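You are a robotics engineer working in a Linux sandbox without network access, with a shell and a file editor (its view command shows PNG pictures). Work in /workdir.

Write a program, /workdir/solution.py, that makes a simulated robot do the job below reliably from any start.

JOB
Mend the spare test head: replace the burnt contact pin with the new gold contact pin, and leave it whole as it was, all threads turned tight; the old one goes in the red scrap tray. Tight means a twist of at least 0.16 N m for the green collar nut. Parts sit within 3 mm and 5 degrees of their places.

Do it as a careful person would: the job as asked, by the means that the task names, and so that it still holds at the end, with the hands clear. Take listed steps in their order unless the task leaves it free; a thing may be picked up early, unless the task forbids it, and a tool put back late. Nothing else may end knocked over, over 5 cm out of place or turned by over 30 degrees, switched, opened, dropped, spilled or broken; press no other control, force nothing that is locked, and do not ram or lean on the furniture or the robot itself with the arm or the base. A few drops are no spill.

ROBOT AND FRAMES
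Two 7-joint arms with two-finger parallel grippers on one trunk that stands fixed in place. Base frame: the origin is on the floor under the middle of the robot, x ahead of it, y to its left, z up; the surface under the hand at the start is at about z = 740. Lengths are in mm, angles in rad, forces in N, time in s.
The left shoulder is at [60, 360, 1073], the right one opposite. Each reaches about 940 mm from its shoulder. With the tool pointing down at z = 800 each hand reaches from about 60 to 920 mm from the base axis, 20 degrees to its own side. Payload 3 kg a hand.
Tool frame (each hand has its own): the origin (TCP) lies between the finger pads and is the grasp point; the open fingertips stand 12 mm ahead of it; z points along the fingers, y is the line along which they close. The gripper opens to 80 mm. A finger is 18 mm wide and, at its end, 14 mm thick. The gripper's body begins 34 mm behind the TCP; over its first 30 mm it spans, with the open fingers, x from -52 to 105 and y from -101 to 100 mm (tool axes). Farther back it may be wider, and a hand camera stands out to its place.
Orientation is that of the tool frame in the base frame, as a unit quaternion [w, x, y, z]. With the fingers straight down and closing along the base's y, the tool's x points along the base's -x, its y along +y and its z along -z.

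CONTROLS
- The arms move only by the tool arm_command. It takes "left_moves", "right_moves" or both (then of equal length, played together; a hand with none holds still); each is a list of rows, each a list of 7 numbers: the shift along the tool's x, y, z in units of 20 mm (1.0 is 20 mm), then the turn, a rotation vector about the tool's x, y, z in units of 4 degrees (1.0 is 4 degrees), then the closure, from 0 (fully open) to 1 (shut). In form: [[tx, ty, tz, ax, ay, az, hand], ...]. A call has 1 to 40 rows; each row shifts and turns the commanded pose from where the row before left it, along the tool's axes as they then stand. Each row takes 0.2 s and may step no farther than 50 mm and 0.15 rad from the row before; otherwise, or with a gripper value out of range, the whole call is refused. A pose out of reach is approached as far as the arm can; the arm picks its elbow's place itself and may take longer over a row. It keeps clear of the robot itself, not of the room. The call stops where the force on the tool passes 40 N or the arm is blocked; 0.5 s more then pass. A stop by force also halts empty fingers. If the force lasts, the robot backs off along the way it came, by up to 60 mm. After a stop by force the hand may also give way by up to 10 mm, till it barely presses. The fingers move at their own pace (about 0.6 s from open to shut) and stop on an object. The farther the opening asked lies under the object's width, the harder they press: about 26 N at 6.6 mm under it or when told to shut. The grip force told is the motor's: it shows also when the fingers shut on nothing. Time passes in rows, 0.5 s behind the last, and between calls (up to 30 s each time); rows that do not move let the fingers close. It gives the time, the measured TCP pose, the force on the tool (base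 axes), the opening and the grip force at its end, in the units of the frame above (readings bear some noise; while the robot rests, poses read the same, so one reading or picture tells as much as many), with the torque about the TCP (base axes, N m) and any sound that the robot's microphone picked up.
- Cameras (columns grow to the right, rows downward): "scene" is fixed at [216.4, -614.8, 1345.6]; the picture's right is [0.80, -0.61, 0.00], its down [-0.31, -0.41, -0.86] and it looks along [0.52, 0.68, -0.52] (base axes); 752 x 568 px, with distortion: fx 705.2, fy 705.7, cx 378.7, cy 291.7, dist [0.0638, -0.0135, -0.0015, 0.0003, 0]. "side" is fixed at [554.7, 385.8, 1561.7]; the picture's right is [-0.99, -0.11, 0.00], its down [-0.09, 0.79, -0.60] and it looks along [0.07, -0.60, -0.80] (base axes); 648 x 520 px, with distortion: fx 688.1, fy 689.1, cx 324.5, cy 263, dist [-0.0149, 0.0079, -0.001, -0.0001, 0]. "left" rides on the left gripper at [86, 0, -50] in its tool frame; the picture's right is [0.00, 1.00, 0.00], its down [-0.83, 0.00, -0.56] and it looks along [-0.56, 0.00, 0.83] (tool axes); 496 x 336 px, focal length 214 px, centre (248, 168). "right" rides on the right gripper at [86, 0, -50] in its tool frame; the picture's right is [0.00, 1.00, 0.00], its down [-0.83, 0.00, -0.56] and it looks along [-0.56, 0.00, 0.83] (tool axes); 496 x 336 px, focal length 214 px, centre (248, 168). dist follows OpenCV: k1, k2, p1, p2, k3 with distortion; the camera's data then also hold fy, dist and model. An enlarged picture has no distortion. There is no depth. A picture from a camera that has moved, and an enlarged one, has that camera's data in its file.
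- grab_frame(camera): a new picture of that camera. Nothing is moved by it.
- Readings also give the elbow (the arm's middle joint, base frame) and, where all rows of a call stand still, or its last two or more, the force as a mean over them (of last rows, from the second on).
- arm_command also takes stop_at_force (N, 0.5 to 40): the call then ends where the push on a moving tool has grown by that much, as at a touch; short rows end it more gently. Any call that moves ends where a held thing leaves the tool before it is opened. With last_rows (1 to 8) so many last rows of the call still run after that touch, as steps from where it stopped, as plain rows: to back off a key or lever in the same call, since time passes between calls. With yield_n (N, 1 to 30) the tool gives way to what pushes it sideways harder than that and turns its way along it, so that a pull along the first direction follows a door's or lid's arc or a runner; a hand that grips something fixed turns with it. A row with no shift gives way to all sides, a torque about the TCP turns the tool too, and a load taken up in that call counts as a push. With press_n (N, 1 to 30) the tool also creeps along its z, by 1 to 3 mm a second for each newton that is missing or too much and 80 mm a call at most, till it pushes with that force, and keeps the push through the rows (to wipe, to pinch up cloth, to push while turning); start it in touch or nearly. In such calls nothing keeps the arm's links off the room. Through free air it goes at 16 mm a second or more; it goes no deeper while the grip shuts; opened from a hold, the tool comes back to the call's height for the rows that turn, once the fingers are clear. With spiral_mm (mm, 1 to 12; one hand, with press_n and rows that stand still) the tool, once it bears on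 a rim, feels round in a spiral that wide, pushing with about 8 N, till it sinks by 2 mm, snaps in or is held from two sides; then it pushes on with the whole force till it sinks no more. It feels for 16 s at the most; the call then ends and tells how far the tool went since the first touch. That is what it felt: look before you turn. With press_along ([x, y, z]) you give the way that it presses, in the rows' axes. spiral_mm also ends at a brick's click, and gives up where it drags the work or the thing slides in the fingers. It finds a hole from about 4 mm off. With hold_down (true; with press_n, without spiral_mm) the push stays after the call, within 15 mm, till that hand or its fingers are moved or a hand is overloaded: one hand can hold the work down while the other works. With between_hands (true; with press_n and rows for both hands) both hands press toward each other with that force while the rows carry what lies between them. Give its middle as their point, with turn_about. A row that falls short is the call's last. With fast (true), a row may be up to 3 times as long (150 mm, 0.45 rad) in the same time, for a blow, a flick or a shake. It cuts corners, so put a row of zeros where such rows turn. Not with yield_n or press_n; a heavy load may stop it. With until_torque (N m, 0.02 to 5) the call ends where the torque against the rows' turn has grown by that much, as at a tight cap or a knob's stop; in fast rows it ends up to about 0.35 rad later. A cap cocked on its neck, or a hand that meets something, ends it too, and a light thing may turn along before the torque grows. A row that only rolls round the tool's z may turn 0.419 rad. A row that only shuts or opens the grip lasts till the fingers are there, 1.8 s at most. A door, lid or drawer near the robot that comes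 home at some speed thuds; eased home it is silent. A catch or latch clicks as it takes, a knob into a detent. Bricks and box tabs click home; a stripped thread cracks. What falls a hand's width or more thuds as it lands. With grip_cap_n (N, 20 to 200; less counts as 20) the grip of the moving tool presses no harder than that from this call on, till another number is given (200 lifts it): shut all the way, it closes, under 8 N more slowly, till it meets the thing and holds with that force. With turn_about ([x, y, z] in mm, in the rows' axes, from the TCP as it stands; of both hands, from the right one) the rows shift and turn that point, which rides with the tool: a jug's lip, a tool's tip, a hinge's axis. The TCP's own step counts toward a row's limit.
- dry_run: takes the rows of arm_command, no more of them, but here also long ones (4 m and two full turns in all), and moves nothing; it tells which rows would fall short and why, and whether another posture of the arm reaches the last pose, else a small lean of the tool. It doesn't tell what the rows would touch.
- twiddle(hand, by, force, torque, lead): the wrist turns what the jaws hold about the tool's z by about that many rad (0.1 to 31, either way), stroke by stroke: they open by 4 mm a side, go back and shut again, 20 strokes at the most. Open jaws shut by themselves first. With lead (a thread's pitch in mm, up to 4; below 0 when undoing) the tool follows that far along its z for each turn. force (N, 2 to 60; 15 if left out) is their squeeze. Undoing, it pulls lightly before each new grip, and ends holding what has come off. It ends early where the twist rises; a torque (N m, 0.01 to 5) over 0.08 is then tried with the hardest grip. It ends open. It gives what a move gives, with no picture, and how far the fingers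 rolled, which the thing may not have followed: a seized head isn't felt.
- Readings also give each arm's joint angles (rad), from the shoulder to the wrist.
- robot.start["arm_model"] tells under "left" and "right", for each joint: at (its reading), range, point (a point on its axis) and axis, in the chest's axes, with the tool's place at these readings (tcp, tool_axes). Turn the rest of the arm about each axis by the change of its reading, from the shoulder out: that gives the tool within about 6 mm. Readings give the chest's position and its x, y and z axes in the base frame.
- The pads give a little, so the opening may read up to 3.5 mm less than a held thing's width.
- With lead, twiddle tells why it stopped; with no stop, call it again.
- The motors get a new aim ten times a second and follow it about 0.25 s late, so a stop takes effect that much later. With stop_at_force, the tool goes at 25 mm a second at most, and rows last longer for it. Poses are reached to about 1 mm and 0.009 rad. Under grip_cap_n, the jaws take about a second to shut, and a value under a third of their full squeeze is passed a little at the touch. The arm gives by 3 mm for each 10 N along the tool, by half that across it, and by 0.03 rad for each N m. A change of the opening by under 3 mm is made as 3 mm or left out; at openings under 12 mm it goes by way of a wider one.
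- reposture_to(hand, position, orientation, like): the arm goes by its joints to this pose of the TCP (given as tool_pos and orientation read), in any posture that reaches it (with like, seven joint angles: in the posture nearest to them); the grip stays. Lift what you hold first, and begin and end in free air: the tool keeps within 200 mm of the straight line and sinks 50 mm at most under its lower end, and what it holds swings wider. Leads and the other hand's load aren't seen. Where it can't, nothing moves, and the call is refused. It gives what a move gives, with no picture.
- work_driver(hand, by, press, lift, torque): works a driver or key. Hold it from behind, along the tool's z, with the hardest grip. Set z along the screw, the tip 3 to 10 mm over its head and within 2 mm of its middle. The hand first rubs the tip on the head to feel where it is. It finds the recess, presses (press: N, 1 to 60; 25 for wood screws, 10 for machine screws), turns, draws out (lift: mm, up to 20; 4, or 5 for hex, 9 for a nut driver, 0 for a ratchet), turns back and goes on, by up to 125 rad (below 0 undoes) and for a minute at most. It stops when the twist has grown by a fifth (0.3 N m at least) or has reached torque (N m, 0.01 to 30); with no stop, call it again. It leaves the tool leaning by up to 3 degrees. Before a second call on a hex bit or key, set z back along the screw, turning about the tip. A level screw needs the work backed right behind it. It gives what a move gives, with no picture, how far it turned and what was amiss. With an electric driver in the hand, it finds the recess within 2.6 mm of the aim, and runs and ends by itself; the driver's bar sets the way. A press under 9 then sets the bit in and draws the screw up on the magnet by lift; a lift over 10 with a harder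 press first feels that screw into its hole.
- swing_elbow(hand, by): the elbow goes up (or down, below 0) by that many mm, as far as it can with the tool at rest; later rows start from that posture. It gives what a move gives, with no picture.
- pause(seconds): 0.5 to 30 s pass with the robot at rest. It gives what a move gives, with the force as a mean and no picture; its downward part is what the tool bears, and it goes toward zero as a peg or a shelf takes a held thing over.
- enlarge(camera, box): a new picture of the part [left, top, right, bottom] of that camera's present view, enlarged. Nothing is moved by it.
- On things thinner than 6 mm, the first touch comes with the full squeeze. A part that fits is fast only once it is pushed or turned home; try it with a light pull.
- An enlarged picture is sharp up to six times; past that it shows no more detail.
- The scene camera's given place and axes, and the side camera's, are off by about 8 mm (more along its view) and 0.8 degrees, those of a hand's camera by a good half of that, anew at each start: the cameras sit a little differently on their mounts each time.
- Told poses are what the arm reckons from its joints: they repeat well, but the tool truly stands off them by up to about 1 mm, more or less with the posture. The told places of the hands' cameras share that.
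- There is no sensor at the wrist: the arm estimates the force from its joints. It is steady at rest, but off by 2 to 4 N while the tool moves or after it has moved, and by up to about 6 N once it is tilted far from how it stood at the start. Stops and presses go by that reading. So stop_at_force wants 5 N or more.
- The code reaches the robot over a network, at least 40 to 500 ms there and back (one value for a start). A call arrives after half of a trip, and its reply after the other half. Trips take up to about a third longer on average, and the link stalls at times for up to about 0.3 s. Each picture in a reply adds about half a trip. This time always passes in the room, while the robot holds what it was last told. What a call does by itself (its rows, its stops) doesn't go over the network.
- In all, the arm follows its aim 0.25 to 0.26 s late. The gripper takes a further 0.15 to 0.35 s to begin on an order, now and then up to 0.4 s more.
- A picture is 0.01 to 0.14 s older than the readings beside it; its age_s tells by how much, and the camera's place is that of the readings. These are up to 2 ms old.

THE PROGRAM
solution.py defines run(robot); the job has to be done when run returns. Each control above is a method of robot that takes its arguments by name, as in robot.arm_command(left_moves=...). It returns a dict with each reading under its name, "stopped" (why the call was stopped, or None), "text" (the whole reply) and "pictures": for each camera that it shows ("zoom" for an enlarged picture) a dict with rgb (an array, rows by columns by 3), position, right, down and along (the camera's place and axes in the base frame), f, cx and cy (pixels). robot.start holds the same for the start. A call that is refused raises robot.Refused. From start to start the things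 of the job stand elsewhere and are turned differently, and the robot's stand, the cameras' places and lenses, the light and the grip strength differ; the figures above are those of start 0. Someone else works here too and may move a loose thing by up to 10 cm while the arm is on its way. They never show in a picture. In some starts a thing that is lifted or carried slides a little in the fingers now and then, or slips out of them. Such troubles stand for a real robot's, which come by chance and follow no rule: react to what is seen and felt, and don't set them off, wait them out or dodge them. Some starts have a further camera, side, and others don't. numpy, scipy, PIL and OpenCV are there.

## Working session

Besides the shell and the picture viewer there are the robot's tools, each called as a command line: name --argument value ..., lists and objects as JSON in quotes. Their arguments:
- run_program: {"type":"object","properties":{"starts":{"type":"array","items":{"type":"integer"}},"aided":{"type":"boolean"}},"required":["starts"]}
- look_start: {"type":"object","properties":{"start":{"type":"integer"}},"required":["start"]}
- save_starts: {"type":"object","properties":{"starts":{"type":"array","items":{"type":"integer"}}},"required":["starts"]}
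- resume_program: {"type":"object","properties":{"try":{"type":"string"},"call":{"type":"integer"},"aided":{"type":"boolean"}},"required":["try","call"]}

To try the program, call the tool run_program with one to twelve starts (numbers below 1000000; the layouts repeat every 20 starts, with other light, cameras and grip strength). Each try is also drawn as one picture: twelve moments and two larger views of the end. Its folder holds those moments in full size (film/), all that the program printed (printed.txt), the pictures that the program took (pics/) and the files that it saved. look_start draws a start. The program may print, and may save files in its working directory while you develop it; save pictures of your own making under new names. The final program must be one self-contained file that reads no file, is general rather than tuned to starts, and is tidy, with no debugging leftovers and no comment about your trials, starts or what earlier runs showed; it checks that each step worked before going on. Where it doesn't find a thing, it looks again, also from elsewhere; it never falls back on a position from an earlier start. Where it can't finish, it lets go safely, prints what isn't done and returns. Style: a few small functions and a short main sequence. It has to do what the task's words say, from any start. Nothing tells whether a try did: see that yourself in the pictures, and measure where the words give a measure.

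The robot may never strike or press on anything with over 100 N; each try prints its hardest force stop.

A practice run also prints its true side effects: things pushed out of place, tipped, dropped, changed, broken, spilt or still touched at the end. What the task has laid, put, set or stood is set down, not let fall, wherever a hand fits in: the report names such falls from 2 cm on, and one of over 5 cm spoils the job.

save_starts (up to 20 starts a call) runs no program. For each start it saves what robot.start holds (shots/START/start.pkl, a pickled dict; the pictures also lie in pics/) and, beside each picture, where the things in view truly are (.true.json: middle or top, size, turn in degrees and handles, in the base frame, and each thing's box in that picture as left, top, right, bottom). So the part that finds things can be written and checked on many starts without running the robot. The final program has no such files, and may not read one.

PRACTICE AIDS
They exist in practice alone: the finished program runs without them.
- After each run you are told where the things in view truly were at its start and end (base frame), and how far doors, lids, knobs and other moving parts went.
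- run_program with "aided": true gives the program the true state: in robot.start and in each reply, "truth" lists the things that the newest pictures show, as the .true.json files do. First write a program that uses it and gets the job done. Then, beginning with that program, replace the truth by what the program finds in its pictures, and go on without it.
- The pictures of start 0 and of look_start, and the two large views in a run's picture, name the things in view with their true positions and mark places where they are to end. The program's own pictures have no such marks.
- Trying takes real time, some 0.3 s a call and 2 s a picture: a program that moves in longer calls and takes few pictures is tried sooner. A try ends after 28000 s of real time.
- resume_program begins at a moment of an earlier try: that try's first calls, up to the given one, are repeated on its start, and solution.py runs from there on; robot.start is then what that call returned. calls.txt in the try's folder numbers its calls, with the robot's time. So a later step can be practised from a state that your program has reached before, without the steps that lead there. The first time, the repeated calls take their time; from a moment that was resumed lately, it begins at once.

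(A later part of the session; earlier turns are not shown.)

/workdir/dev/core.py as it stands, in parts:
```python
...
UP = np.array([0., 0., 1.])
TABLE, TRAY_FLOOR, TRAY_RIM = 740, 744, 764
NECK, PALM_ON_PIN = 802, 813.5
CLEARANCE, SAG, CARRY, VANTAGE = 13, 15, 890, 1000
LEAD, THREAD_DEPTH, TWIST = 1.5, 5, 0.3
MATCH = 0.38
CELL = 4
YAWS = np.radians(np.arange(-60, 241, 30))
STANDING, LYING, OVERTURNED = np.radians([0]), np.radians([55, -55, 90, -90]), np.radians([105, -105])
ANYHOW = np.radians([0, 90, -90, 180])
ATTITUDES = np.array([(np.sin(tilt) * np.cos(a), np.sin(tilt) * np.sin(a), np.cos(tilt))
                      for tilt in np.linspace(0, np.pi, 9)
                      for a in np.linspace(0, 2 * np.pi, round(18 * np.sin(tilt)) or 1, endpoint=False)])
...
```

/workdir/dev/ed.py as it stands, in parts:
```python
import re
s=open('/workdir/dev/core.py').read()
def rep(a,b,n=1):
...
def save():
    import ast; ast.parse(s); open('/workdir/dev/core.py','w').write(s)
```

run_program --starts '[12,13,14,15]' --aided true

```text
start 12: the program ran to its end; ended at 799 s after 354 calls; force stops 0; side effects: none; picture: runs/031_start12/film.png
truly, at the start (base frame, mm): gold contact pin middle [764.0, 148.0, 775.0], turned -61.0 degrees; steel nose sleeve middle [650.0, 40.0, 817.0], turned -90.0 degrees; green collar nut middle [650.0, 40.0, 803.0], turned -90.0 degrees; burnt contact pin middle [650.0, 40.0, 817.0], turned -90.0 degrees; red scrap tray top [660.0, -180.0, 744.0], turned -90.0 degrees; leaflet middle [862.0, -173.0, 873.0], turned -83.0 degrees; red scrap tray middle [660.0, -180.0, 752.0], turned -90.0 degrees; spare pin block middle [753.0, 168.0, 750.0], turned -61.0 degrees
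truly, at the end (base frame, mm): gold contact pin middle [650.0, 40.0, 817.0], turned -61.0 degrees; white pin insulator middle [649.0, 40.0, 815.0], turned -101.0 degrees; steel nose sleeve middle [650.0, 40.0, 817.0], turned -81.0 degrees; green collar nut middle [650.0, 40.0, 803.0], turned 75.0 degrees; burnt contact pin middle [666.0, -177.0, 750.0], turned -90.0 degrees; red scrap tray top [660.0, -180.0, 744.0], turned -90.0 degrees
-0.5 -0.2]
  TIP nose sleeve [-5.4 -0.  18.2]
Trying again: the nose sleeve hangs askew in the fingers.
      ** truth steel nose sleeve [548.0, 112.0, 760.0] -> [528.0, 115.0, 755.0] tilt 0
 567.9 #82 lower nose sleeve: [548.4 112.5 757.5] tool [-0.3 -0.2]
 576.8 #85 changes nose sleeve: [-122.   68.]*7 [-130.   92.]*19 [ 34. -16.] [30. 16.] [-106.  -16.] [2. 4.]
 589.9 #88 scan nose sleeve: [528. 108. 750.] cpu 12 -> 0.66 mid [529.2 114.9 754.2] tilt 0.0 | err [ 1.2 -0.1 -0.8] true tilt 0 0.32/180 0.23/93 0.21/88
 589.9 #88 seek nose sleeve: mid [529.2 114.9 754.2] tilt 0.0 | err [ 1.2 -0.1 -0.8] true tilt 0
 602.8 #89 plan nose sleeve: left grasp [529.2 114.9 757.2] [-0.  0.] touch 0 spot [651.1  40.  802. ] n 1 lee 0 dry 18
 606.2 #90 confirm nose sleeve: True [0.67] mid [529.1 114.5 754.2] tilt 0.0 | err [ 1.1 -0.5 -0.8] true tilt 0
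 615.8 #90 pick nose sleeve: w 24.6 hold [ 0.   0.4 -0.5]
 621.7 #91 inspect nose sleeve: [0.63] hold [-0.7  0.4 -0.2] axis [ -0.3   0.2 -57.3] mid [650.8  39.8 873.4] tilt 0.2 | err [ 1.8  0.8 -0.6] true tilt 0
 637.5 #91 lower nose sleeve: [651.4  40.1 819.5] tool [-0.1  0.1]
 644.8 #92 confirm nose sleeve: True [0.58] mid [650.2  39.7 816.5] tilt 0.0 | err [ 0.2 -0.3 -0.5] true tilt 0
 646.7 #94 confirm collar nut: True [0.81] mid [544.5  24.6 748.5] tilt 0.0 | err [ 0.5  0.6 -0.5] true tilt 0
 646.7 #95 plan collar nut: right grasp [544.5  24.6 755.5] [0. 0.] touch 0 spot [650.2  40.3 799. ] n 1 lee 0 dry 20
 650.1 #96 confirm collar nut: True [0.79] mid [544.4  24.8 748.5] tilt 0.0 | err [ 0.4  0.8 -0.5] true tilt 0
 660.2 #96 pick collar nut: w 38.3 hold [-0.2  0.2 -0.5]
  TIP collar nut [ 2.9 -0.   8.9]
 669.6 #97 inspect collar nut: [0.65] hold [ 2.7 -0.1  8.9] axis [ -0.2  -0.4 -57.3] mid [647.8  40.  859.3] tilt 0.7 | err [-0.2  0.  -0.7] true tilt 1
 684.5 #97 lower collar nut: [650.1  39.9 814.5] tool [0.3 0.2]
 685.4 #98 confirm collar nut: True [0.58] mid [650.   40.3 807.5] tilt 0.0 | err [-0.   0.3  0.5] true tilt 0
 688.1 #100 confirm collar nut: True [0.53] mid [650.3  40.  807.5] tilt 0.0 | err [ 0.3 -0.   0.5] true tilt 0
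      twiddle 25 t 763.7 [650.0, 40.6, 814.7] w 58.3 rolled  17.104 strokes: 6
      twiddle 25 t 788.7 [650.2, 40.3, 814.4] w 58.9 rolled  1.518 strokes: 3 stopped: the twist at the wrist rose to the torque asked for
 794.7 #101 confirm collar nut: True [0.54] mid [650.6  40.2 802.5] tilt 0.0 | err [ 0.6  0.2 -0.5] true tilt 0
 794.7 #101 tighten collar nut: 
The test head is mended.

start 13: the program ran to its end; ended at 769 s after 298 calls; force stops 0; side effects: none; picture: runs/031_start13/film.png
truly, at the start (base frame, mm): gold contact pin middle [646.0, 274.0, 775.0], turned -59.0 degrees; steel nose sleeve middle [550.0, 90.0, 817.0], turned -90.0 degrees; green collar nut middle [550.0, 90.0, 803.0], turned -90.0 degrees; burnt contact pin middle [550.0, 90.0, 817.0], turned -90.0 degrees; red scrap tray top [560.0, -130.0, 744.0], turned -90.0 degrees; leaflet middle [808.0, -50.0, 873.0], turned -86.0 degrees; spare pin block middle [635.0, 293.0, 750.0], turned -59.0 degrees; red scrap tray middle [560.0, -130.0, 752.0], turned -90.0 degrees
truly, at the end (base frame, mm): gold contact pin middle [550.0, 90.0, 817.0], turned -91.0 degrees; white pin insulator middle [550.0, 90.0, 815.0], turned -84.0 degrees; steel nose sleeve middle [550.0, 90.0, 817.0], turned -90.0 degrees; green collar nut middle [550.0, 90.0, 803.0], turned -100.0 degrees; burnt contact pin middle [557.0, -128.0, 750.0], turned -91.0 degrees; red scrap tray top [560.0, -130.0, 744.0], turned -90.0 degrees; spare pin block middle [635.0, 293.0, 750.0], turned -59.0 degrees
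 148.3 756.6] [-0.  0.] touch 0 spot [550.   90.5 802. ] n 1 lee 0 dry 12
 521.0 #67 confirm insulator: True [0.89] mid [443.6 148.3 753.1] tilt 0.0 | err [-0.4  0.3  0.1] true tilt 0
 531.7 #67 pick insulator: w 18.4 hold [-0.4  0.3 -0.3]
 537.8 #68 inspect insulator: [0.57] hold [-1.   0.7 -0.1] axis [  0.   -0.3 -57.3] mid [550.9  91.1 872. ] tilt 0.1 | err [0.9 1.1 0. ] true tilt 0
 555.2 #68 lower insulator: [550.  90. 818.] tool [0.1 0.2]
 563.0 #69 confirm insulator: True [0.8] mid [549.4  91.1 814.5] tilt 0.0 | err [-0.6  2.1 -0.5] true tilt 0
 565.9 #71 confirm nose sleeve: True [0.7] mid [464.  -27.5 754.5] tilt 0.0 | err [-0.   1.5 -0.5] true tilt 0
 565.9 #72 plan nose sleeve: right grasp [464.  -27.5 757.5] [0. 0.] touch 0 spot [549.6  91.5 802. ] n 1 lee 0 dry 14
 570.9 #73 confirm nose sleeve: True [0.65] mid [464.1 -27.4 754.5] tilt 0.0 | err [ 0.1  1.6 -0.5] true tilt 0
 581.5 #73 pick nose sleeve: w 24.8 hold [ 0.9 -0.2 -0.6]
 588.3 #74 inspect nose sleeve: [0.68] hold [ 0.9  0.6 -0.2] axis [ -0.1  -0.  -57.3] mid [549.1  92.5 874.1] tilt 0.3 | err [0.1 1.5 0.1] true tilt 0
 606.1 #74 lower nose sleeve: [550.4  92.  819.5] tool [0.  0.1]
 607.8 #75 confirm nose sleeve: True [0.59] mid [550.1  92.4 816.5] tilt 0.0 | err [-0.9  1.4 -0.5] true tilt 0
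 610.5 #77 confirm collar nut: True [0.81] mid [443.9  56.8 748.5] tilt 0.0 | err [-1.1  1.8 -0.5] true tilt 0
 610.5 #78 plan collar nut: right grasp [443.9  56.8 755.5] [0. 0.] touch 0 spot [549.6  91.5 799. ] n 1 lee 0 dry 16
 615.3 #79 confirm collar nut: True [0.8] mid [443.9  56.6 748.5] tilt 0.0 | err [-1.1  1.6 -0.5] true tilt 0
 626.4 #79 pick collar nut: w 38.7 hold [0.1 0.  0.9]
 632.4 #80 inspect collar nut: [0.69] hold [0.2 0.7 0.7] axis [ -0.4  -0.  -57.3] mid [549.2  91.1 868.5] tilt 0.5 | err [-0.8  1.1 -0.5] true tilt 0
 649.8 #80 lower collar nut: [549.6  91.3 814.5] tool [0.2 0.7]
 651.0 #81 confirm collar nut: True [0.58] mid [549.4  91.5 807.5] tilt 0.0 | err [-0.6  1.5  0.5] true tilt 0
 654.7 #83 confirm collar nut: True [0.59] mid [549.2  91.3 807.5] tilt 0.0 | err [-0.8  1.3  0.5] true tilt 0
      twiddle 25 t 732.2 [549.3, 91.1, 813.0] w 58.3 rolled  17.104 strokes: 6
      twiddle 25 t 757.4 [549.4, 91.0, 813.3] w 58.3 rolled  1.518 strokes: 3 stopped: the twist at the wrist rose to the torque asked for
 764.3 #84 confirm collar nut: True [0.6] mid [549.8  91.6 802.5] tilt 0.0 | err [-0.2  1.6 -0.5] true tilt 0
 764.3 #84 tighten collar nut: 
The test head is mended.

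start 14: the program ran to its end; ended at 659 s after 296 calls; force stops 0; side effects: none; picture: runs/031_start14/film.png
truly, at the start (base frame, mm): gold contact pin middle [613.0, 285.0, 775.0], turned -104.0 degrees; steel nose sleeve middle [550.0, 90.0, 817.0], turned -90.0 degrees; green collar nut middle [550.0, 90.0, 803.0], turned -90.0 degrees; burnt contact pin middle [550.0, 90.0, 817.0], turned -90.0 degrees; red scrap tray top [560.0, -130.0, 744.0], turned -90.0 degrees; red scrap tray middle [560.0, -130.0, 752.0], turned -90.0 degrees; spare pin block middle [618.0, 306.0, 750.0], turned -104.0 degrees; leaflet middle [776.0, -73.0, 873.0], turned -76.0 degrees
truly, at the end (base frame, mm): gold contact pin middle [550.0, 90.0, 817.0], turned -102.0 degrees; white pin insulator middle [550.0, 90.0, 815.0], turned -94.0 degrees; steel nose sleeve middle [550.0, 90.0, 817.0], turned -90.0 degrees; green collar nut middle [550.0, 90.0, 803.0], turned 89.0 degrees; burnt contact pin middle [562.0, -130.0, 750.0], turned -89.0 degrees; red scrap tray top [560.0, -130.0, 744.0], turned -90.0 degrees; spare pin block middle [618.0, 307.0, 750.0], turned -104.0 degrees
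] touch 0 spot [549.3  90.  802. ] n 1 lee 0 dry 11
 432.6 #68 confirm insulator: True [0.87] mid [438.8 159.3 752.8] tilt 0.0 | err [-0.2  0.3 -0.2] true tilt 0
 441.9 #68 pick insulator: w 18.5 hold [-0.9  0.6 -0.1]
 447.8 #69 inspect insulator: [0.56] hold [-1.6  0.8  1.3] axis [ -0.2   0.2 -57.3] mid [550.1  88.8 871.3] tilt 0.3 | err [ 0.1 -0.2 -0.7] true tilt 0
 463.1 #69 lower insulator: [549.9  89.7 818. ] tool [ 0.2 -0.3]
 470.9 #70 confirm insulator: True [0.66] mid [548.9  90.  814.5] tilt 0.0 | err [-1.1  0.  -0.5] true tilt 0
 473.5 #72 confirm nose sleeve: True [0.72] mid [456.  -11.6 754.5] tilt 0.0 | err [-1.   0.4 -0.5] true tilt 0
 473.5 #73 plan nose sleeve: right grasp [456.  -11.6 757.5] [0. 0.] touch 1 spot [549.2  90.2 802. ] n 1 lee 0 dry 13
 476.9 #74 confirm nose sleeve: True [0.73] mid [456.2 -11.5 754.5] tilt 0.0 | err [-0.8  0.5 -0.5] true tilt 0
 486.1 #74 pick nose sleeve: w 24.9 hold [-0.1  0.5 -0.1]
 492.1 #75 inspect nose sleeve: [0.61] hold [-0.4  0.3  0.3] axis [ -0.4  -0.1 -57.3] mid [549.2  90.6 874.4] tilt 0.3 | err [-0.8  0.6 -0.6] true tilt 0
 507.9 #75 lower nose sleeve: [549.6  90.1 819.5] tool [ 0.1 -0. ]
 508.9 #76 confirm nose sleeve: True [0.58] mid [549.1  90.  816.5] tilt 0.0 | err [-0.9  0.  -0.5] true tilt 0
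 510.5 #78 confirm collar nut: True [0.83] mid [439.9  72.  748.5] tilt 0.0 | err [-1.1 -0.  -0.5] true tilt 0
 510.5 #79 plan collar nut: right grasp [439.9  72.  755.5] [0. 0.] touch 0 spot [549.2  90.2 799. ] n 1 lee 0 dry 15
 513.8 #80 confirm collar nut: True [0.78] mid [440.   71.7 748.5] tilt 0.0 | err [-1.  -0.3 -0.5] true tilt 0
 523.9 #80 pick collar nut: w 39.5 hold [ 0.   0.2 -1. ]
 529.1 #81 inspect collar nut: [0.7] hold [-0.6  0.2 -0.8] axis [ -0.6   0.1 -57.3] mid [550.2  90.1 869. ] tilt 0.5 | err [-0.8  0.1  0. ] true tilt 0
 543.9 #81 lower collar nut: [549.6  89.9 814.5] tool [0.3 0.5]
 545.4 #82 confirm collar nut: True [0.57] mid [548.9  90.3 807.5] tilt 0.0 | err [-1.1  0.3  0.5] true tilt 0
 547.8 #84 confirm collar nut: True [0.54] mid [549.1  90.3 807.5] tilt 0.0 | err [-0.9  0.3  0.5] true tilt 0
      twiddle 25 t 623.2 [549.9, 90.1, 813.4] w 60.5 rolled  17.104 strokes: 6
      twiddle 25 t 648.9 [550.4, 90.1, 812.9] w 60.5 rolled  1.518 strokes: 3 stopped: the twist at the wrist rose to the torque asked for
 654.4 #85 confirm collar nut: True [0.56] mid [549.   90.2 802.5] tilt 0.0 | err [-1.   0.2 -0.5] true tilt 0
 654.4 #85 tighten collar nut: 
The test head is mended.

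start 15: the program ran to its end; ended at 746 s after 316 calls; force stops 0; side effects: none; picture: runs/031_start15/film.png
truly, at the start (base frame, mm): gold contact pin middle [821.0, 285.0, 775.0], turned -78.0 degrees; steel nose sleeve middle [700.0, 90.0, 817.0], turned -90.0 degrees; green collar nut middle [700.0, 90.0, 803.0], turned -90.0 degrees; burnt contact pin middle [700.0, 90.0, 817.0], turned -90.0 degrees; red scrap tray top [710.0, -130.0, 744.0], turned -90.0 degrees; red scrap tray middle [710.0, -130.0, 752.0], turned -90.0 degrees
truly, at the end (base frame, mm): gold contact pin middle [700.0, 90.0, 817.0], turned -78.0 degrees; white pin insulator middle [700.0, 90.0, 815.0], turned 108.0 degrees; steel nose sleeve middle [700.0, 90.0, 817.0], turned -90.0 degrees; green collar nut middle [700.0, 90.0, 803.0], turned 87.0 degrees; burnt contact pin middle [713.0, -120.0, 750.0], turned 59.0 degrees; red scrap tray top [710.0, -130.0, 744.0], turned -90.0 degrees
h 0 spot [698.2  88.9 802. ] n 1 lee 0 dry 13
 506.9 #76 confirm insulator: True [0.74] mid [562.2 135.9 749.4] tilt 87.9 | err [-1.8 -1.1  0.4] true tilt 90
 516.5 #76 pick insulator: w 18.3 hold [-3.9  0.2  6.5]
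 524.4 #77 inspect insulator: [0.37] hold [-4.6 -0.7  6.1] axis [-49.3  -0.9 -29.2] mid [696.9  87.9 874.6] tilt 1.5 | err [-1.1 -1.1 -0.4] true tilt 1
 542.4 #77 lower insulator: [699.1  88.8 818. ] tool [-30.1  59.5]
 550.6 #78 confirm insulator: True [0.67] mid [699.8  89.6 814.5] tilt 0.0 | err [-0.2  0.6 -0.5] true tilt 0
 552.8 #80 confirm nose sleeve: True [0.71] mid [608.8  -8.  754.5] tilt 0.0 | err [-0.2  0.  -0.5] true tilt 0
 552.8 #81 plan nose sleeve: right grasp [608.8  -8.  757.5] [0. 0.] touch 0 spot [699.3  90.2 802. ] n 1 lee 0 dry 15
 556.6 #82 confirm nose sleeve: True [0.62] mid [608.4  -8.3 754.5] tilt 0.0 | err [-0.6 -0.3 -0.5] true tilt 0
 566.5 #82 pick nose sleeve: w 24.8 hold [-0.3 -0.   0.5]
 572.5 #83 inspect nose sleeve: [0.68] hold [-0.3  0.1  1. ] axis [  0.2  -0.1 -57.3] mid [698.9  89.1 874.5] tilt 0.7 | err [-1.1  0.1  0.5] true tilt 1
 588.9 #83 lower nose sleeve: [699.7  90.1 819.5] tool [ 0.  -0.3]
 590.5 #84 confirm nose sleeve: True [0.52] mid [699.9  90.  816.5] tilt 0.0 | err [-1.1  0.  -0.5] true tilt 0
 592.4 #86 confirm collar nut: True [0.84] mid [597.2  76.8 748.5] tilt 0.0 | err [-0.8  0.8 -0.5] true tilt 0
 592.4 #87 plan collar nut: right grasp [597.2  76.8 755.5] [0. 0.] touch 0 spot [699.3  90.2 799. ] n 1 lee 0 dry 17
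 596.2 #88 confirm collar nut: True [0.79] mid [597.   76.7 748.5] tilt 0.0 | err [-1.   0.7 -0.5] true tilt 0
 606.3 #88 pick collar nut: w 39.3 hold [-0.3 -0.1  0.8]
 611.7 #89 inspect collar nut: [0.71] hold [-0.1 -0.   0.7] axis [ -0.3  -0.3 -57.3] mid [699.9  89.  867.4] tilt 0.3 | err [-1.1  0.   0.4] true tilt 0
 627.8 #89 lower collar nut: [699.   90.1 814.5] tool [-0.2 -0. ]
 629.3 #90 confirm collar nut: True [0.57] mid [699.2  90.2 807.5] tilt 0.0 | err [-0.8  0.2  0.5] true tilt 0
 632.2 #92 confirm collar nut: True [0.55] mid [699.1  90.2 807.5] tilt 0.0 | err [-0.9  0.2  0.5] true tilt 0
      twiddle 25 t 709.5 [700.2, 89.6, 815.1] w 60.4 rolled  16.93 strokes: 6
      twiddle 25 t 735.8 [699.8, 89.7, 815.0] w 59.8 rolled  1.937 strokes: 3 stopped: the twist at the wrist rose to the torque asked for
 741.4 #93 confirm collar nut: True [0.56] mid [699.3  90.2 802.5] tilt 0.0 | err [-0.7  0.2 -0.5] true tilt 0
 741.4 #93 tighten collar nut: 
The test head is mended.
```

```bash
cd /workdir; for f in runs/031_start*/printed.txt; do echo == $f; grep -A3 -E "TIP" $f | cut -c1-200; done
```

```text
== runs/031_start12/printed.txt
  TIP nose sleeve [-7.9 -0.  18.4]
Trying again: the nose sleeve hangs askew in the fingers.
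      ** truth steel nose sleeve [573.0, -59.0, 759.0] -> [588.0, -53.0, 755.0] tilt 0
 293.5 #42 lower nose sleeve: [560.6 -60.5 757.5] tool [ 0. -0.]
--
  TIP insulator [-6.4 -0.  16.7]
Trying again: the insulator hangs askew in the fingers.
      ** truth white pin insulator [555.0, 104.0, 755.0] -> [562.0, 103.0, 753.0] tilt 0
 359.2 #53 lower insulator: [544.9 104.2 756. ] tool [-0.2 -0.1]
--
  TIP nose sleeve [-5.4 -0.  18.2]
Trying again: the nose sleeve hangs askew in the fingers.
      ** truth steel nose sleeve [548.0, 112.0, 760.0] -> [528.0, 115.0, 755.0] tilt 0
 567.9 #82 lower nose sleeve: [548.4 112.5 757.5] tool [-0.3 -0.2]
--
  TIP collar nut [ 2.9 -0.   8.9]
 669.6 #97 inspect collar nut: [0.65] hold [ 2.7 -0.1  8.9] axis [ -0.2  -0.4 -57.3] mid [647.8  40.  859.3] tilt 0.7 | err [-0.2  0.  -0.7] true tilt 1
 684.5 #97 lower collar nut: [650.1  39.9 814.5] tool [0.3 0.2]
 685.4 #98 confirm collar nut: True [0.58] mid [650.   40.3 807.5] tilt 0.0 | err [-0.   0.3  0.5] true tilt 0
== runs/031_start13/printed.txt
  TIP insulator [ 6.9  0.  17.5]
Trying again: the insulator hangs askew in the fingers.
      ** truth white pin insulator [432.0, 144.0, 755.0] -> [444.0, 148.0, 753.0] tilt 0
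 360.1 #45 lower insulator: [435.5 143.7 756. ] tool [-0.3 -0.5]
--
  TIP burnt pin [ 5.4  0.  10.2]
 428.8 #56 inspect burnt pin: [0.5] hold [3.3 1.  6.4] axis [-29.1   0.2 -49.3] mid [ 553. -126.  792.] tilt 55.7 | err [ 5.  1. -3.] true tilt 55
      ** truth burnt contact pin [555.0, -128.0, 763.0] -> [557.0, -128.0, 750.0] tilt 90
 442.9 #56 lower burnt pin: [ 561.  -126.5  749.9] tool [ -0.2 -24.4]
--
  TIP gold pin [-5.6  0.  11. ]
 478.4 #62 inspect gold pin: [0.55] hold [-1.2  0.6  7.4] axis [  2.6  -0.3 -57.2] mid [550.9  90.3 836.3] tilt 2.6 | err [-4.1  0.3  3.3] true tilt 0
      stop 494.3 from [549.3  90.4 843.1] of 3 [543.6, 89.0, 829.0] F [1.8, 1.1, 0.2] w 10.6 stopped in row 3 (left hand): it sank and bears again, or is held from two sides; the commanded pose is now
 500.0 #62 lower gold pin: [544.9  89.7 818. ] tool [ 0.3 -2.1]
== runs/031_start14/printed.txt
  TIP insulator [ 4.8  0.  15.8]
 291.2 #45 inspect insulator: [0.27] hold [ 0.7  0.3 12.8] axis [  1.7   1.7 -57.2] mid [429.9 160.  776. ] tilt 2.2 | err [-0.1  0.   3. ] true tilt 21
      ** truth white pin insulator [432.0, 160.0, 755.0] -> [439.0, 159.0, 753.0] tilt 0
 301.9 #45 lower insulator: [432.1 160.1 756. ] tool [ 0.  -1.7]
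--
  TIP burnt pin [ 6.  -0.  11.2]
 364.6 #57 inspect burnt pin: [0.46] hold [7.5 0.3 9.5] axis [-28.3   0.1 -49.8] mid [ 549.8 -125.3  793.2] tilt 55.2 | err [ 0.8  0.7 -3.8] true tilt 55
      ** truth burnt contact pin [559.0, -126.0, 763.0] -> [562.0, -130.0, 750.0] tilt 90
 377.1 #57 lower burnt pin: [ 561.1 -126.2  749.9] tool [ -0.  -25.8]
--
  TIP gold pin [ 5.6 -0.   9.2]
 406.4 #63 inspect gold pin: [0.65] hold [ 3.9  0.7 11.1] axis [ -1.7   1.5 -57.3] mid [545.7  90.5 834.2] tilt 2.5 | err [ 0.7  0.5 -0.8] true tilt 2
 415.4 #63 lower gold pin: [549.7  89.9 818. ] tool [0.2 1.5]
 422.6 #64 confirm gold pin: True [0.69] mid [549.2  90.  817.5] tilt 0.0 | err [-0.8 -0.   0.5] true tilt 0
== runs/031_start15/printed.txt
  TIP burnt pin [ 6.9  0.  11.9]
 357.4 #51 inspect burnt pin: [0.46] hold [4.2 0.  8.9] axis [-30.2   0.2 -48.7] mid [ 701.8 -124.8  792. ] tilt 56.6 | err [ 3.8 -2.8 -4. ] true tilt 54
      ** truth burnt contact pin [706.0, -127.0, 764.0] -> [713.0, -120.0, 750.0] tilt 90
 370.3 #51 lower burnt pin: [ 710.4 -129.7  749.9] tool [-29.6 -23.3]
```

```bash
cd /workdir; python - <<'EOF'
import ast,re,collections
src=open('dev/core.py').read(); t=ast.parse(src)
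loads=collections.Counter(n.id for n in ast.walk(t) if isinstance(n,ast.Name) and isinstance(n.ctx,ast.Load))
attrs=collections.Counter(n.attr for n in ast.walk(t) if isinstance(n,ast.Attribute) and isinstance(n.ctx,ast.Load))
for n in ast.walk(t):
    if isinstance(n,(ast.FunctionDef,ast.ClassDef)) and not loads[n.name] and not attrs[n.name] and n.name not in('run','__init__'): print('unused def',n.name)
    if isinstance(n,(ast.Import,ast.ImportFrom)):
        for a in n.names:
            if not loads[a.asname or a.name]: print('unused import',a.name)
    if isinstance(n,ast.Attribute) and isinstance(n.ctx,ast.Store) and not attrs[n.attr]: print('unused attr',n.attr)
for n in t.body:
    if isinstance(n,ast.Assign):
        for x in ast.walk(n):
            if isinstance(x,ast.Name) and isinstance(x.ctx,ast.Store) and not loads[x.id]: print('unused const',x.id)
for f in ast.walk(t):
    if isinstance(f,ast.FunctionDef):
        L={n.id for n in ast.walk(f) if isinstance(n,ast.Name) and isinstance(n.ctx,ast.Load)}
        S={n.id for n in ast.walk(f) if isinstance(n,ast.Name) and isinstance(n.ctx,ast.Store)}|{a.arg for a in f.args.args}
        if S-L-{'_','self'}: print(f.name,S-L-{'_','self'})
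        if f.end_lineno-f.lineno>24: print('long',f.name,f.end_lineno-f.lineno+1)
for i,l in enumerate(src.split('\n'),1):
    if len(l)>115 or l!=l.rstrip(): print(i,len(l))
print(len(src.split('\n')))
EOF
grep -n -i -E "start [0-9]|trial|debug|truth|open\(|import os" dev/core.py; sed -n 730,905p dev/core.py
```

```text
search {'score'}
long refine 31
904


def inspect(hand):
    """Measure how the part sits in the fingers, in which it may have slid."""
    part = hand.load
    point, axis = hand.pose[:3] + hand.axes @ hand.hold[0], hand.axes @ hand.hold[1]
    view = hand.look(point - 8 * axis, 34)
    shifts = lattice([0], np.arange(-1.5, 1.6, .5), np.arange(-4, 15, .5)) @ hand.axes.T
    score, start, _ = match([view], part, [(point, axis)], shifts)
    if score < .7 * MATCH:
        part.lost, hand.hold = True, (hand.hold[0] + [0, 0, SAG], hand.hold[1])
        raise Mishap(f'the {part.name} hangs askew in the fingers')
    point, axis = refine([view], part.profile, point, axis, [1, 1, 2], .03, starts=[start])
    return (point - hand.pose[:3]) @ hand.axes, axis @ hand.axes


def lower(bench, where, pitches):
    """Set the held part down on the spot that where gives, feeling for the hole if it catches on the head."""
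    hand, part = bench.hand, bench.hand.load
    spot = where(bench, part)
    ways = (way for way in placings(bench, part, hand.hold, spot, pitches) if hand.reaches(way[1]))
    _, pose, pitch = next(ways, (None, None, None))
    if pose is None:
        raise Mishap(f'the place for the {part.name} is out of reach')
    carry(bench, pose)
    part.lost |= pitches is ANYHOW
    hold, doubt = (hand.hold, SAG) if part.lost else (inspect(hand), 0)
    pose = holding_pose(part, hold, spot, pose[3], pitch)
    hand.move(raised(pose, hand.pose[2] - pose[2]))
    short = hand.feel(pose, (48, 38, 28, 18, 9, -3) if where is seat_spot else (12, -4 - doubt))
    if short > 4 and where is seat_spot:
        hand.command([], still=3, press_n=8, spiral_mm=4, press_along=(-hold[1]).tolist())
        short = hand.feel(np.r_[hand.pose[:2], pose[2:]], (-3,))
    if short > 7 + doubt:
        hand.hover(spot, CARRY)
        bench.survey()
        raise Mishap(f'the {part.name} stopped {short:.0f} mm short')
    part.axis = turn(pose[3] * UP)[:, 0] * np.sign(pitch) if pitch else UP
    part.point = np.r_[(hand.pose[:3] + hand.axes @ hold[0])[:2], spot[2] + part.depth(part.axis[2])]
    hand.let_go()
    hand.rise()


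def set_aside(bench):
    """Put the held part down on the table as it comes, to be looked for again."""
    bench.hand.load.lost = True
    lower(bench, free_spot, bench.hand.load.resting)


def seat_spot(bench, part):
    return bench.hand.neck + part.seat - part.depth(1) * UP


def free_spot(bench, _):
    """A clear place on the table, close in front of the head."""
    cost = apart(bench.cells, bench.hand.neck + [-50, -15, 0]) + 50 * (60 - bench.room(BARE)).clip(0)
    return bench.cells.reshape(-1, 3)[cost.argmin()] + TABLE * UP


def tray_spot(bench, _):
    """The middle of the scrap tray; it is looked for anew where the chart does not show it whole."""
    for offset in (-60, -200), (-120, 0), (-150, -300), (-60, 200):
        room = bench.room(RED)
        if room.max() > 42:
            return bench.cells[room > room.max() - 5].mean(0) + TRAY_FLOOR * UP
        bench.hand.hover(bench.hand.neck + np.r_[offset, 0], VANTAGE)
        bench.survey()
    raise Unfinished('the red scrap tray was not found')


def bring(bench, part, where, pitches, arrived):
    """Take the part to the spot that where gives, as often as it takes for a look to show it arrived.

    What will not go down there is set aside, looked at and taken anew.
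    """
    for _ in range(16):
        try:
            if not bench.hand.load:
                find(bench, part)
                if arrived():
                    return
                routes = [take(bench, part, where, pitches)] * 2
            if routes and not bench.hand.load.lost:
                lower(bench, *routes.pop())
            else:
                set_aside(bench)
        except Mishap as mishap:
            print(f'Trying again: {mishap}.')
    raise Unfinished(f'the {part.name} did not get to its place')


def take_off(bench, part):
    bring(bench, part, free_spot, STANDING, lambda: apart(part.point, bench.hand.neck) > 50)


def scrap(bench, pin):
    def in_tray():
        return pin.point[2] < TRAY_FLOOR + 10 and bench.room(RED)[bench.index(pin.point)] > 10

    bring(bench, pin, tray_spot, LYING, in_tray)


def fit(bench, part):
    def seated():
        return np.linalg.norm(part.point - bench.hand.neck - part.seat) < 3 and part.axis[2] == 1

    bring(bench, part, seat_spot, STANDING, seated)


def tighten(bench, nut):
    """Turn the nut down until it holds the twist, and see that it has gone all the way."""
    for twist in TWIST, TWIST, .8 * TWIST:
        fit(bench, nut)
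        hand, nut.threaded = bench.hand, True
        try:
            straddle(hand, nut, np.r_[nut.point[:2], PALM_ON_PIN + THREAD_DEPTH, 0, 0])
            hand.jaws(0)
            hand.feel(hand.pose, (-3,))
            tight = any('torque asked' in hand.twiddle(25, force=20, torque=twist) for _ in range(3))
            hand.jaws(nut.width + 20)
            hand.hover(hand.neck - [30, 0, 0], CARRY)
            nut.point = hand.neck + nut.seat - THREAD_DEPTH * UP
            if tight and confirm(hand, nut) and apart(nut.point, hand.neck) < 1:
                return
        except Mishap as mishap:
            print(f'Trying again: {mishap}.')
        take_off(bench, nut)
    raise Unfinished('the nut did not turn tight')


def withdraw(bench):
    """Set down what is still held and take the hand away."""
    hand = bench.hand
    for _ in range(3):
        try:
            if hand.load:
                set_aside(bench)
            return hand.rest()
        except (Mishap, hand.robot.Refused) as mishap:
            print(f'The hand is not yet clear: {mishap}.')


def locate(bench, head):
    """Find the head with each hand, and with it its parts; then look for the gold pin."""
    *fitted, gold_pin = bench.parts
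    for hand in bench.hands[::-1]:
        bench.use(hand)
        calibrate(bench, head)
    for part in fitted:
        part.point = hand.neck + part.seat - part.threaded * THREAD_DEPTH * UP
    seek(bench, gold_pin)


def run(robot):
    head = Part('test head', GREEN, HEAD)
    nut = Part('collar nut', GREEN, NUT, grip=15.5, seat=THREAD_DEPTH - 8)
    sleeve = Part('nose sleeve', STEEL, SLEEVE, grip=17.5)
    insulator = Part('insulator', WHITE, INSULATOR, grip=16)
    burnt_pin = Part('burnt pin', SOOT, PIN, grip=30, seat=-14)
    gold_pin = Part('gold pin', GOLD, PIN, grip=30, seat=-14)
    nut.threaded = True
    bench = Bench(robot, [nut, sleeve, insulator, burnt_pin, gold_pin])
    steps = [(locate, head), (take_off, nut), (take_off, sleeve), (take_off, insulator), (scrap, burnt_pin),
             (fit, gold_pin), (fit, insulator), (fit, sleeve), (tighten, nut)]
    try:
        while steps:
            step, part = steps[0]
            step(bench, part)
            steps.pop(0)
        print('The test head is mended.')
    except (Unfinished, Mishap, robot.Refused) as reason:
        left = ', '.join(f"{step.__name__.replace('_', ' ')} the {part.name}" for step, part in steps)
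        print(f'Stopped: {reason}. Not done: {left}.')
    withdraw(bench)
```

```bash
cd /workdir; python - <<'EOF'
import sys
sys.path.insert(0,'/workdir/dev'); import ed; from ed import *
rep('''TABLE, TRAY_FLOOR, TRAY_RIM = 740, 744, 764
NECK, PALM_ON_PIN = 802, 813.5
CLEARANCE, SAG, CARRY, VANTAGE = 13, 15, 890, 1000
LEAD, THREAD_DEPTH, TWIST = 1.5, 5, 0.3
MATCH = 0.38
CELL = 4
YAWS = np.radians(np.arange(-60, 241, 30))
STANDING, LYING, OVERTURNED = np.radians([0]), np.radians([55, -55, 90, -90]), np.radians([105, -105])
ANYHOW = np.radians([0, 90, -90, 180])
ATTITUDES''','''TABLE, TRAY_FLOOR, TRAY_RIM, NECK = 740, 744, 764, 802  # heights; the neck is what the nut screws onto
PALM_ON_PIN, CARRY, VANTAGE = 813.5, 890, 1000          # tool heights: lowest over the pin, passing, looking
CLEARANCE, SAG = 13, 15                                 # room under a load; how much lower a loose one may hang
LEAD, THREAD_DEPTH, TWIST = 1.5, 5, 0.3                 # the nut's thread, and its tightening twist in N m
MATCH = 0.38                                            # the score from which an outline counts as seen
CELL = 4                                                # the grid of the table's chart

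# The yaws that the tool tries, the pitches at which a part is put down, and the axes of a fallen part.
YAWS = np.radians(np.arange(-60, 241, 30))
STANDING, LYING, OVERTURNED = np.radians([0]), np.radians([55, -55, 90, -90]), np.radians([105, -105])
ANYHOW = np.radians([0, 90, -90, 180])
ATTITUDES''')
rep('''"""Measure how the part sits in the fingers, in which it may have slid."""''','''"""Measure how the part sits in the fingers, in which it may have slid or turned."""''')
save()
EOF
awk 'length>115' dev/core.py; cp dev/core.py solution.py; python -c "import runpy; print(runpy.run_path('solution.py')['run'])"; sed -n 1,32p solution.py
```

```text
<function run at 0x7f9f7b500400>
"""Mend the test head: strip it, scrap the burnt pin, fit the gold pin and build the head up again.

Lengths are in mm, angles in rad. A tool pose is [x, y, z, yaw, lean]: with both angles zero the
fingers point down and close along y; a lean tips them about that line, away from the hand camera.
"""
from functools import cache
from itertools import islice, product

import cv2
import numpy as np
from scipy.linalg import null_space
from scipy.ndimage import binary_closing, distance_transform_edt, maximum_filter1d, minimum_filter1d
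from scipy.optimize import least_squares
from scipy.spatial.transform import Rotation

UP = np.array([0., 0., 1.])
TABLE, TRAY_FLOOR, TRAY_RIM, NECK = 740, 744, 764, 802  # heights; the neck is what the nut screws onto
PALM_ON_PIN, CARRY, VANTAGE = 813.5, 890, 1000          # tool heights: lowest over the pin, passing, looking
CLEARANCE, SAG = 13, 15                                 # room under a load; how much lower a loose one may hang
LEAD, THREAD_DEPTH, TWIST = 1.5, 5, 0.3                 # the nut's thread, and its tightening twist in N m
MATCH = 0.38                                            # the score from which an outline counts as seen
CELL = 4                                                # the grid of the table's chart

# The yaws that the tool tries, the pitches at which a part is put down, and the axes of a fallen part.
YAWS = np.radians(np.arange(-60, 241, 30))
STANDING, LYING, OVERTURNED = np.radians([0]), np.radians([55, -55, 90, -90]), np.radians([105, -105])
ANYHOW = np.radians([0, 90, -90, 180])
ATTITUDES = np.array([(np.sin(tilt) * np.cos(a), np.sin(tilt) * np.sin(a), np.cos(tilt))
                      for tilt in np.linspace(0, np.pi, 9)
                      for a in np.linspace(0, 2 * np.pi, round(18 * np.sin(tilt)) or 1, endpoint=False)])

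# The head's plate, block, hose connector and neck: how far each reaches along x and y, and its top.
```

run_program --starts '[100,101,102,103,104,105,106,107,108,109,110,111]'

```text
start 100: the program ran to its end; ended at 670 s after 265 calls; force stops 0; side effects: none; picture: runs/032_start100/film.png
truly, at the start (base frame, mm): gold contact pin middle [613.0, 59.0, 775.0], turned -109.0 degrees; steel nose sleeve middle [700.0, -10.0, 817.0], turned -90.0 degrees; green collar nut middle [700.0, -10.0, 803.0], turned -90.0 degrees; burnt contact pin middle [700.0, -10.0, 817.0], turned -90.0 degrees; red scrap tray top [710.0, -230.0, 744.0], turned -90.0 degrees; spare pin block middle [620.0, 80.0, 750.0], turned -109.0 degrees; red scrap tray middle [710.0, -230.0, 752.0], turned -90.0 degrees
truly, at the end (base frame, mm): gold contact pin middle [700.0, -10.0, 817.0], turned -106.0 degrees; white pin insulator middle [700.0, -10.0, 815.0], turned -90.0 degrees; steel nose sleeve middle [700.0, -10.0, 817.0], turned -90.0 degrees; green collar nut middle [700.0, -10.0, 803.0], turned 122.0 degrees; burnt contact pin middle [713.0, -228.0, 750.0], turned -90.0 degrees; red scrap tray top [710.0, -230.0, 744.0], turned -90.0 degrees
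The test head is mended.

start 101: the program ran to its end; ended at 724 s after 269 calls; force stops 0; side effects: none; picture: runs/032_start101/film.png
truly, at the start (base frame, mm): gold contact pin middle [687.0, 71.0, 775.0], turned -98.0 degrees; steel nose sleeve middle [650.0, -60.0, 817.0], turned -90.0 degrees; green collar nut middle [650.0, -60.0, 803.0], turned -90.0 degrees; burnt contact pin middle [650.0, -60.0, 817.0], turned -90.0 degrees; red scrap tray top [660.0, -280.0, 744.0], turned -90.0 degrees; spare pin block middle [690.0, 93.0, 750.0], turned -98.0 degrees; red scrap tray middle [660.0, -280.0, 752.0], turned -90.0 degrees
truly, at the end (base frame, mm): gold contact pin middle [650.0, -60.0, 817.0], turned -100.0 degrees; white pin insulator middle [649.0, -60.0, 815.0], turned -90.0 degrees; steel nose sleeve middle [650.0, -60.0, 817.0], turned -90.0 degrees; green collar nut middle [650.0, -60.0, 803.0], turned 89.0 degrees; burnt contact pin middle [664.0, -277.0, 750.0], turned -90.0 degrees; red scrap tray top [660.0, -280.0, 744.0], turned -90.0 degrees
The test head is mended.

start 102: the program ran to its end; ended at 616 s after 268 calls; force stops 0; side effects: none; picture: runs/032_start102/film.png
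truly, at the start (base frame, mm): gold contact pin middle [661.0, 107.0, 775.0], turned -129.0 degrees; steel nose sleeve middle [600.0, -10.0, 817.0], turned -90.0 degrees; green collar nut middle [600.0, -10.0, 803.0], turned -90.0 degrees; burnt contact pin middle [600.0, -10.0, 817.0], turned -90.0 degrees; red scrap tray top [610.0, -230.0, 744.0], turned -90.0 degrees; spare pin block middle [675.0, 124.0, 750.0], turned -129.0 degrees; red scrap tray middle [610.0, -230.0, 752.0], turned -90.0 degrees; leaflet middle [831.0, -282.0, 873.0], turned -93.0 degrees
truly, at the end (base frame, mm): gold contact pin middle [600.0, -10.0, 817.0], turned -131.0 degrees; white pin insulator middle [600.0, -10.0, 815.0], turned -91.0 degrees; steel nose sleeve middle [600.0, -11.0, 817.0], turned -90.0 degrees; green collar nut middle [600.0, -10.0, 803.0], turned 92.0 degrees; burnt contact pin middle [613.0, -230.0, 750.0], turned -90.0 degrees; red scrap tray top [610.0, -230.0, 744.0], turned -90.0 degrees
The test head is mended.

start 103: the program ran to its end; ended at 691 s after 270 calls; force stops 0; side effects: none; picture: runs/032_start103/film.png
truly, at the start (base frame, mm): gold contact pin middle [516.0, 255.0, 775.0], turned -83.0 degrees; steel nose sleeve middle [550.0, 40.0, 817.0], turned -90.0 degrees; green collar nut middle [550.0, 40.0, 803.0], turned -90.0 degrees; burnt contact pin middle [550.0, 40.0, 817.0], turned -90.0 degrees; red scrap tray top [560.0, -180.0, 744.0], turned -90.0 degrees; spare pin block middle [513.0, 277.0, 750.0], turned -83.0 degrees; leaflet middle [773.0, -111.0, 873.0], turned -85.0 degrees; red scrap tray middle [560.0, -180.0, 752.0], turned -90.0 degrees
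truly, at the end (base frame, mm): gold contact pin middle [550.0, 40.0, 817.0], turned 124.0 degrees; white pin insulator middle [550.0, 40.0, 815.0], turned -91.0 degrees; steel nose sleeve middle [550.0, 40.0, 817.0], turned -90.0 degrees; green collar nut middle [550.0, 40.0, 803.0], turned 87.0 degrees; burnt contact pin middle [564.0, -181.0, 750.0], turned -89.0 degrees; red scrap tray top [560.0, -180.0, 744.0], turned -90.0 degrees; spare pin block middle [513.0, 277.0, 750.0], turned -83.0 degrees
The test head is mended.

start 104: the program ran to its end; ended at 668 s after 270 calls; force stops 0; side effects: none; picture: runs/032_start104/film.png
truly, at the start (base frame, mm): gold contact pin middle [630.0, 319.0, 775.0], turned -109.0 degrees; steel nose sleeve middle [600.0, 90.0, 817.0], turned -90.0 degrees; green collar nut middle [600.0, 90.0, 803.0], turned -90.0 degrees; burnt contact pin middle [600.0, 90.0, 817.0], turned -90.0 degrees; red scrap tray top [610.0, -130.0, 744.0], turned -90.0 degrees; red scrap tray middle [610.0, -130.0, 752.0], turned -90.0 degrees; leaflet middle [799.0, -150.0, 873.0], turned -85.0 degrees; spare pin block middle [638.0, 339.0, 750.0], turned -109.0 degrees
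truly, at the end (base frame, mm): gold contact pin middle [600.0, 90.0, 817.0], turned -110.0 degrees; white pin insulator middle [600.0, 90.0, 815.0], turned -89.0 degrees; steel nose sleeve middle [600.0, 90.0, 817.0], turned -90.0 degrees; green collar nut middle [600.0, 90.0, 803.0], turned 87.0 degrees; burnt contact pin middle [610.0, -127.0, 750.0], turned -90.0 degrees; red scrap tray top [610.0, -130.0, 744.0], turned -90.0 degrees; spare pin block middle [638.0, 340.0, 750.0], turned -109.0 degrees
The test head is mended.

start 105: the program ran to its end; ended at 644 s after 270 calls; force stops 0; side effects: none; picture: runs/032_start105/film.png
truly, at the start (base frame, mm): gold contact pin middle [578.0, 158.0, 775.0], turned -120.0 degrees; steel nose sleeve middle [600.0, 40.0, 817.0], turned -90.0 degrees; green collar nut middle [600.0, 40.0, 803.0], turned -90.0 degrees; burnt contact pin middle [600.0, 40.0, 817.0], turned -90.0 degrees; red scrap tray top [610.0, -180.0, 744.0], turned -90.0 degrees; spare pin block middle [590.0, 177.0, 750.0], turned -120.0 degrees; red scrap tray middle [610.0, -180.0, 752.0], turned -90.0 degrees; leaflet middle [856.0, -112.0, 873.0], turned -86.0 degrees
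truly, at the end (base frame, mm): gold contact pin middle [600.0, 40.0, 817.0], turned -120.0 degrees; white pin insulator middle [600.0, 40.0, 815.0], turned -88.0 degrees; steel nose sleeve middle [600.0, 40.0, 817.0], turned -89.0 degrees; green collar nut middle [600.0, 40.0, 803.0], turned 67.0 degrees; burnt contact pin middle [612.0, -178.0, 750.0], turned -89.0 degrees; red scrap tray top [610.0, -180.0, 744.0], turned -90.0 degrees
The test head is mended.

start 106: the program ran to its end; ended at 646 s after 275 calls; force stops 0; side effects: none; picture: runs/032_start106/film.png
truly, at the start (base frame, mm): gold contact pin middle [769.0, 120.0, 775.0], turned -72.0 degrees; steel nose sleeve middle [750.0, -60.0, 817.0], turned -90.0 degrees; green collar nut middle [750.0, -60.0, 803.0], turned -90.0 degrees; burnt contact pin middle [750.0, -60.0, 817.0], turned -90.0 degrees; red scrap tray top [760.0, -280.0, 744.0], turned -90.0 degrees; spare pin block middle [763.0, 141.0, 750.0], turned -72.0 degrees
truly, at the end (base frame, mm): gold contact pin middle [750.0, -60.0, 817.0], turned -72.0 degrees; white pin insulator middle [751.0, -60.0, 815.0], turned -86.0 degrees; steel nose sleeve middle [750.0, -60.0, 817.0], turned -89.0 degrees; green collar nut middle [750.0, -60.0, 803.0], turned 162.0 degrees; burnt contact pin middle [759.0, -279.0, 750.0], turned -150.0 degrees; red scrap tray top [760.0, -280.0, 744.0], turned -90.0 degrees
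Trying again: the collar nut slipped out of the fingers.
The test head is mended.

start 107: the program ran to its end; ended at 683 s after 283 calls; force stops 0; side effects: none; picture: runs/032_start107/film.png
truly, at the start (base frame, mm): gold contact pin middle [605.0, 168.0, 775.0], turned -102.0 degrees; steel nose sleeve middle [700.0, 40.0, 817.0], turned -90.0 degrees; green collar nut middle [700.0, 40.0, 803.0], turned -90.0 degrees; burnt contact pin middle [700.0, 40.0, 817.0], turned -90.0 degrees; red scrap tray top [710.0, -180.0, 744.0], turned -90.0 degrees; red scrap tray middle [710.0, -180.0, 752.0], turned -90.0 degrees; spare pin block middle [609.0, 189.0, 750.0], turned -102.0 degrees; leaflet middle [906.0, -143.0, 873.0], turned -81.0 degrees
truly, at the end (base frame, mm): gold contact pin middle [700.0, 40.0, 817.0], turned -102.0 degrees; white pin insulator middle [700.0, 40.0, 815.0], turned -92.0 degrees; steel nose sleeve middle [700.0, 40.0, 817.0], turned -90.0 degrees; green collar nut middle [700.0, 40.0, 803.0], turned 89.0 degrees; burnt contact pin middle [713.0, -168.0, 750.0], turned -93.0 degrees; red scrap tray top [710.0, -180.0, 744.0], turned -90.0 degrees
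The test head is mended.

start 108: the program ran to its end; ended at 688 s after 302 calls; force stops 0; side effects: none; picture: runs/032_start108/film.png
truly, at the start (base frame, mm): gold contact pin middle [541.0, 311.0, 775.0], turned -114.0 degrees; steel nose sleeve middle [600.0, 90.0, 817.0], turned -90.0 degrees; green collar nut middle [600.0, 90.0, 803.0], turned -90.0 degrees; burnt contact pin middle [600.0, 90.0, 817.0], turned -90.0 degrees; red scrap tray top [610.0, -130.0, 744.0], turned -90.0 degrees; red scrap tray middle [610.0, -130.0, 752.0], turned -90.0 degrees; spare pin block middle [550.0, 331.0, 750.0], turned -114.0 degrees; leaflet middle [835.0, -86.0, 873.0], turned -74.0 degrees
truly, at the end (base frame, mm): gold contact pin middle [600.0, 90.0, 817.0], turned -115.0 degrees; white pin insulator middle [600.0, 90.0, 815.0], turned -119.0 degrees; steel nose sleeve middle [600.0, 90.0, 817.0], turned -90.0 degrees; green collar nut middle [600.0, 90.0, 803.0], turned 87.0 degrees; burnt contact pin middle [615.0, -137.0, 750.0], turned -89.0 degrees; red scrap tray top [610.0, -130.0, 744.0], turned -90.0 degrees; spare pin block middle [550.0, 330.0, 750.0], turned -114.0 degrees
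Trying again: the insulator has moved.
The test head is mended.

start 109: the program ran to its end; ended at 685 s after 274 calls; force stops 0; side effects: none; picture: runs/032_start109/film.png
truly, at the start (base frame, mm): gold contact pin middle [806.0, 114.0, 775.0], turned -63.0 degrees; steel nose sleeve middle [650.0, -60.0, 817.0], turned -90.0 degrees; green collar nut middle [650.0, -60.0, 803.0], turned -90.0 degrees; burnt contact pin middle [650.0, -60.0, 817.0], turned -90.0 degrees; red scrap tray top [660.0, -280.0, 744.0], turned -90.0 degrees; spare pin block middle [796.0, 133.0, 750.0], turned -63.0 degrees; red scrap tray middle [660.0, -280.0, 752.0], turned -90.0 degrees
truly, at the end (base frame, mm): gold contact pin middle [650.0, -60.0, 817.0], turned -64.0 degrees; white pin insulator middle [650.0, -60.0, 815.0], turned -90.0 degrees; steel nose sleeve middle [650.0, -60.0, 817.0], turned -91.0 degrees; green collar nut middle [650.0, -60.0, 803.0], turned 88.0 degrees; burnt contact pin middle [665.0, -280.0, 750.0], turned -90.0 degrees; red scrap tray top [660.0, -280.0, 744.0], turned -90.0 degrees
The test head is mended.

start 110: the program ran to its end; ended at 681 s after 248 calls; force stops 0; side effects: burnt pin was dropped, not set down; picture: runs/032_start110/film.png
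truly, at the start (base frame, mm): gold contact pin middle [530.0, 156.0, 775.0], turned -128.0 degrees; steel nose sleeve middle [600.0, -60.0, 817.0], turned -90.0 degrees; green collar nut middle [600.0, -60.0, 803.0], turned -90.0 degrees; burnt contact pin middle [600.0, -60.0, 817.0], turned -90.0 degrees; red scrap tray top [610.0, -280.0, 744.0], turned -90.0 degrees; red scrap tray middle [610.0, -280.0, 752.0], turned -90.0 degrees; leaflet middle [803.0, -287.0, 873.0], turned -95.0 degrees; spare pin block middle [544.0, 173.0, 750.0], turned -128.0 degrees
truly, at the end (base frame, mm): gold contact pin middle [530.0, 156.0, 775.0], turned -128.0 degrees; steel nose sleeve middle [578.0, 104.0, 753.0], turned -48.0 degrees; green collar nut middle [497.0, -73.0, 749.0], turned 89.0 degrees; burnt contact pin middle [579.0, 105.0, 752.0], turned -49.0 degrees; red scrap tray top [610.0, -280.0, 744.0], turned -90.0 degrees; red scrap tray middle [610.0, -280.0, 752.0], turned -90.0 degrees
Trying again: the nose sleeve slipped out of the fingers.
Stopped: the insulator was not found. Not done: take off the insulator, scrap the burnt pin, fit the gold pin, fit the insulator, fit the nose sleeve, tighten the collar nut.

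start 111: the program ran to its end; ended at 660 s after 290 calls; force stops 0; side effects: none; picture: runs/032_start111/film.png
truly, at the start (base frame, mm): gold contact pin middle [529.0, 319.0, 775.0], turned -120.0 degrees; steel nose sleeve middle [550.0, 90.0, 817.0], turned -90.0 degrees; green collar nut middle [550.0, 90.0, 803.0], turned -90.0 degrees; burnt contact pin middle [550.0, 90.0, 817.0], turned -90.0 degrees; red scrap tray top [560.0, -130.0, 744.0], turned -90.0 degrees; leaflet middle [777.0, -142.0, 873.0], turned -86.0 degrees; spare pin block middle [540.0, 338.0, 750.0], turned -120.0 degrees; red scrap tray middle [560.0, -130.0, 752.0], turned -90.0 degrees
truly, at the end (base frame, mm): gold contact pin middle [550.0, 90.0, 817.0], turned -122.0 degrees; white pin insulator middle [550.0, 90.0, 815.0], turned -91.0 degrees; steel nose sleeve middle [550.0, 90.0, 817.0], turned -90.0 degrees; green collar nut middle [550.0, 90.0, 803.0], turned 85.0 degrees; burnt contact pin middle [562.0, -129.0, 750.0], turned -90.0 degrees; red scrap tray top [560.0, -130.0, 744.0], turned -90.0 degrees; spare pin block middle [540.0, 337.0, 750.0], turned -120.0 degrees
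Trying again: the collar nut has moved.
The test head is mended.
```

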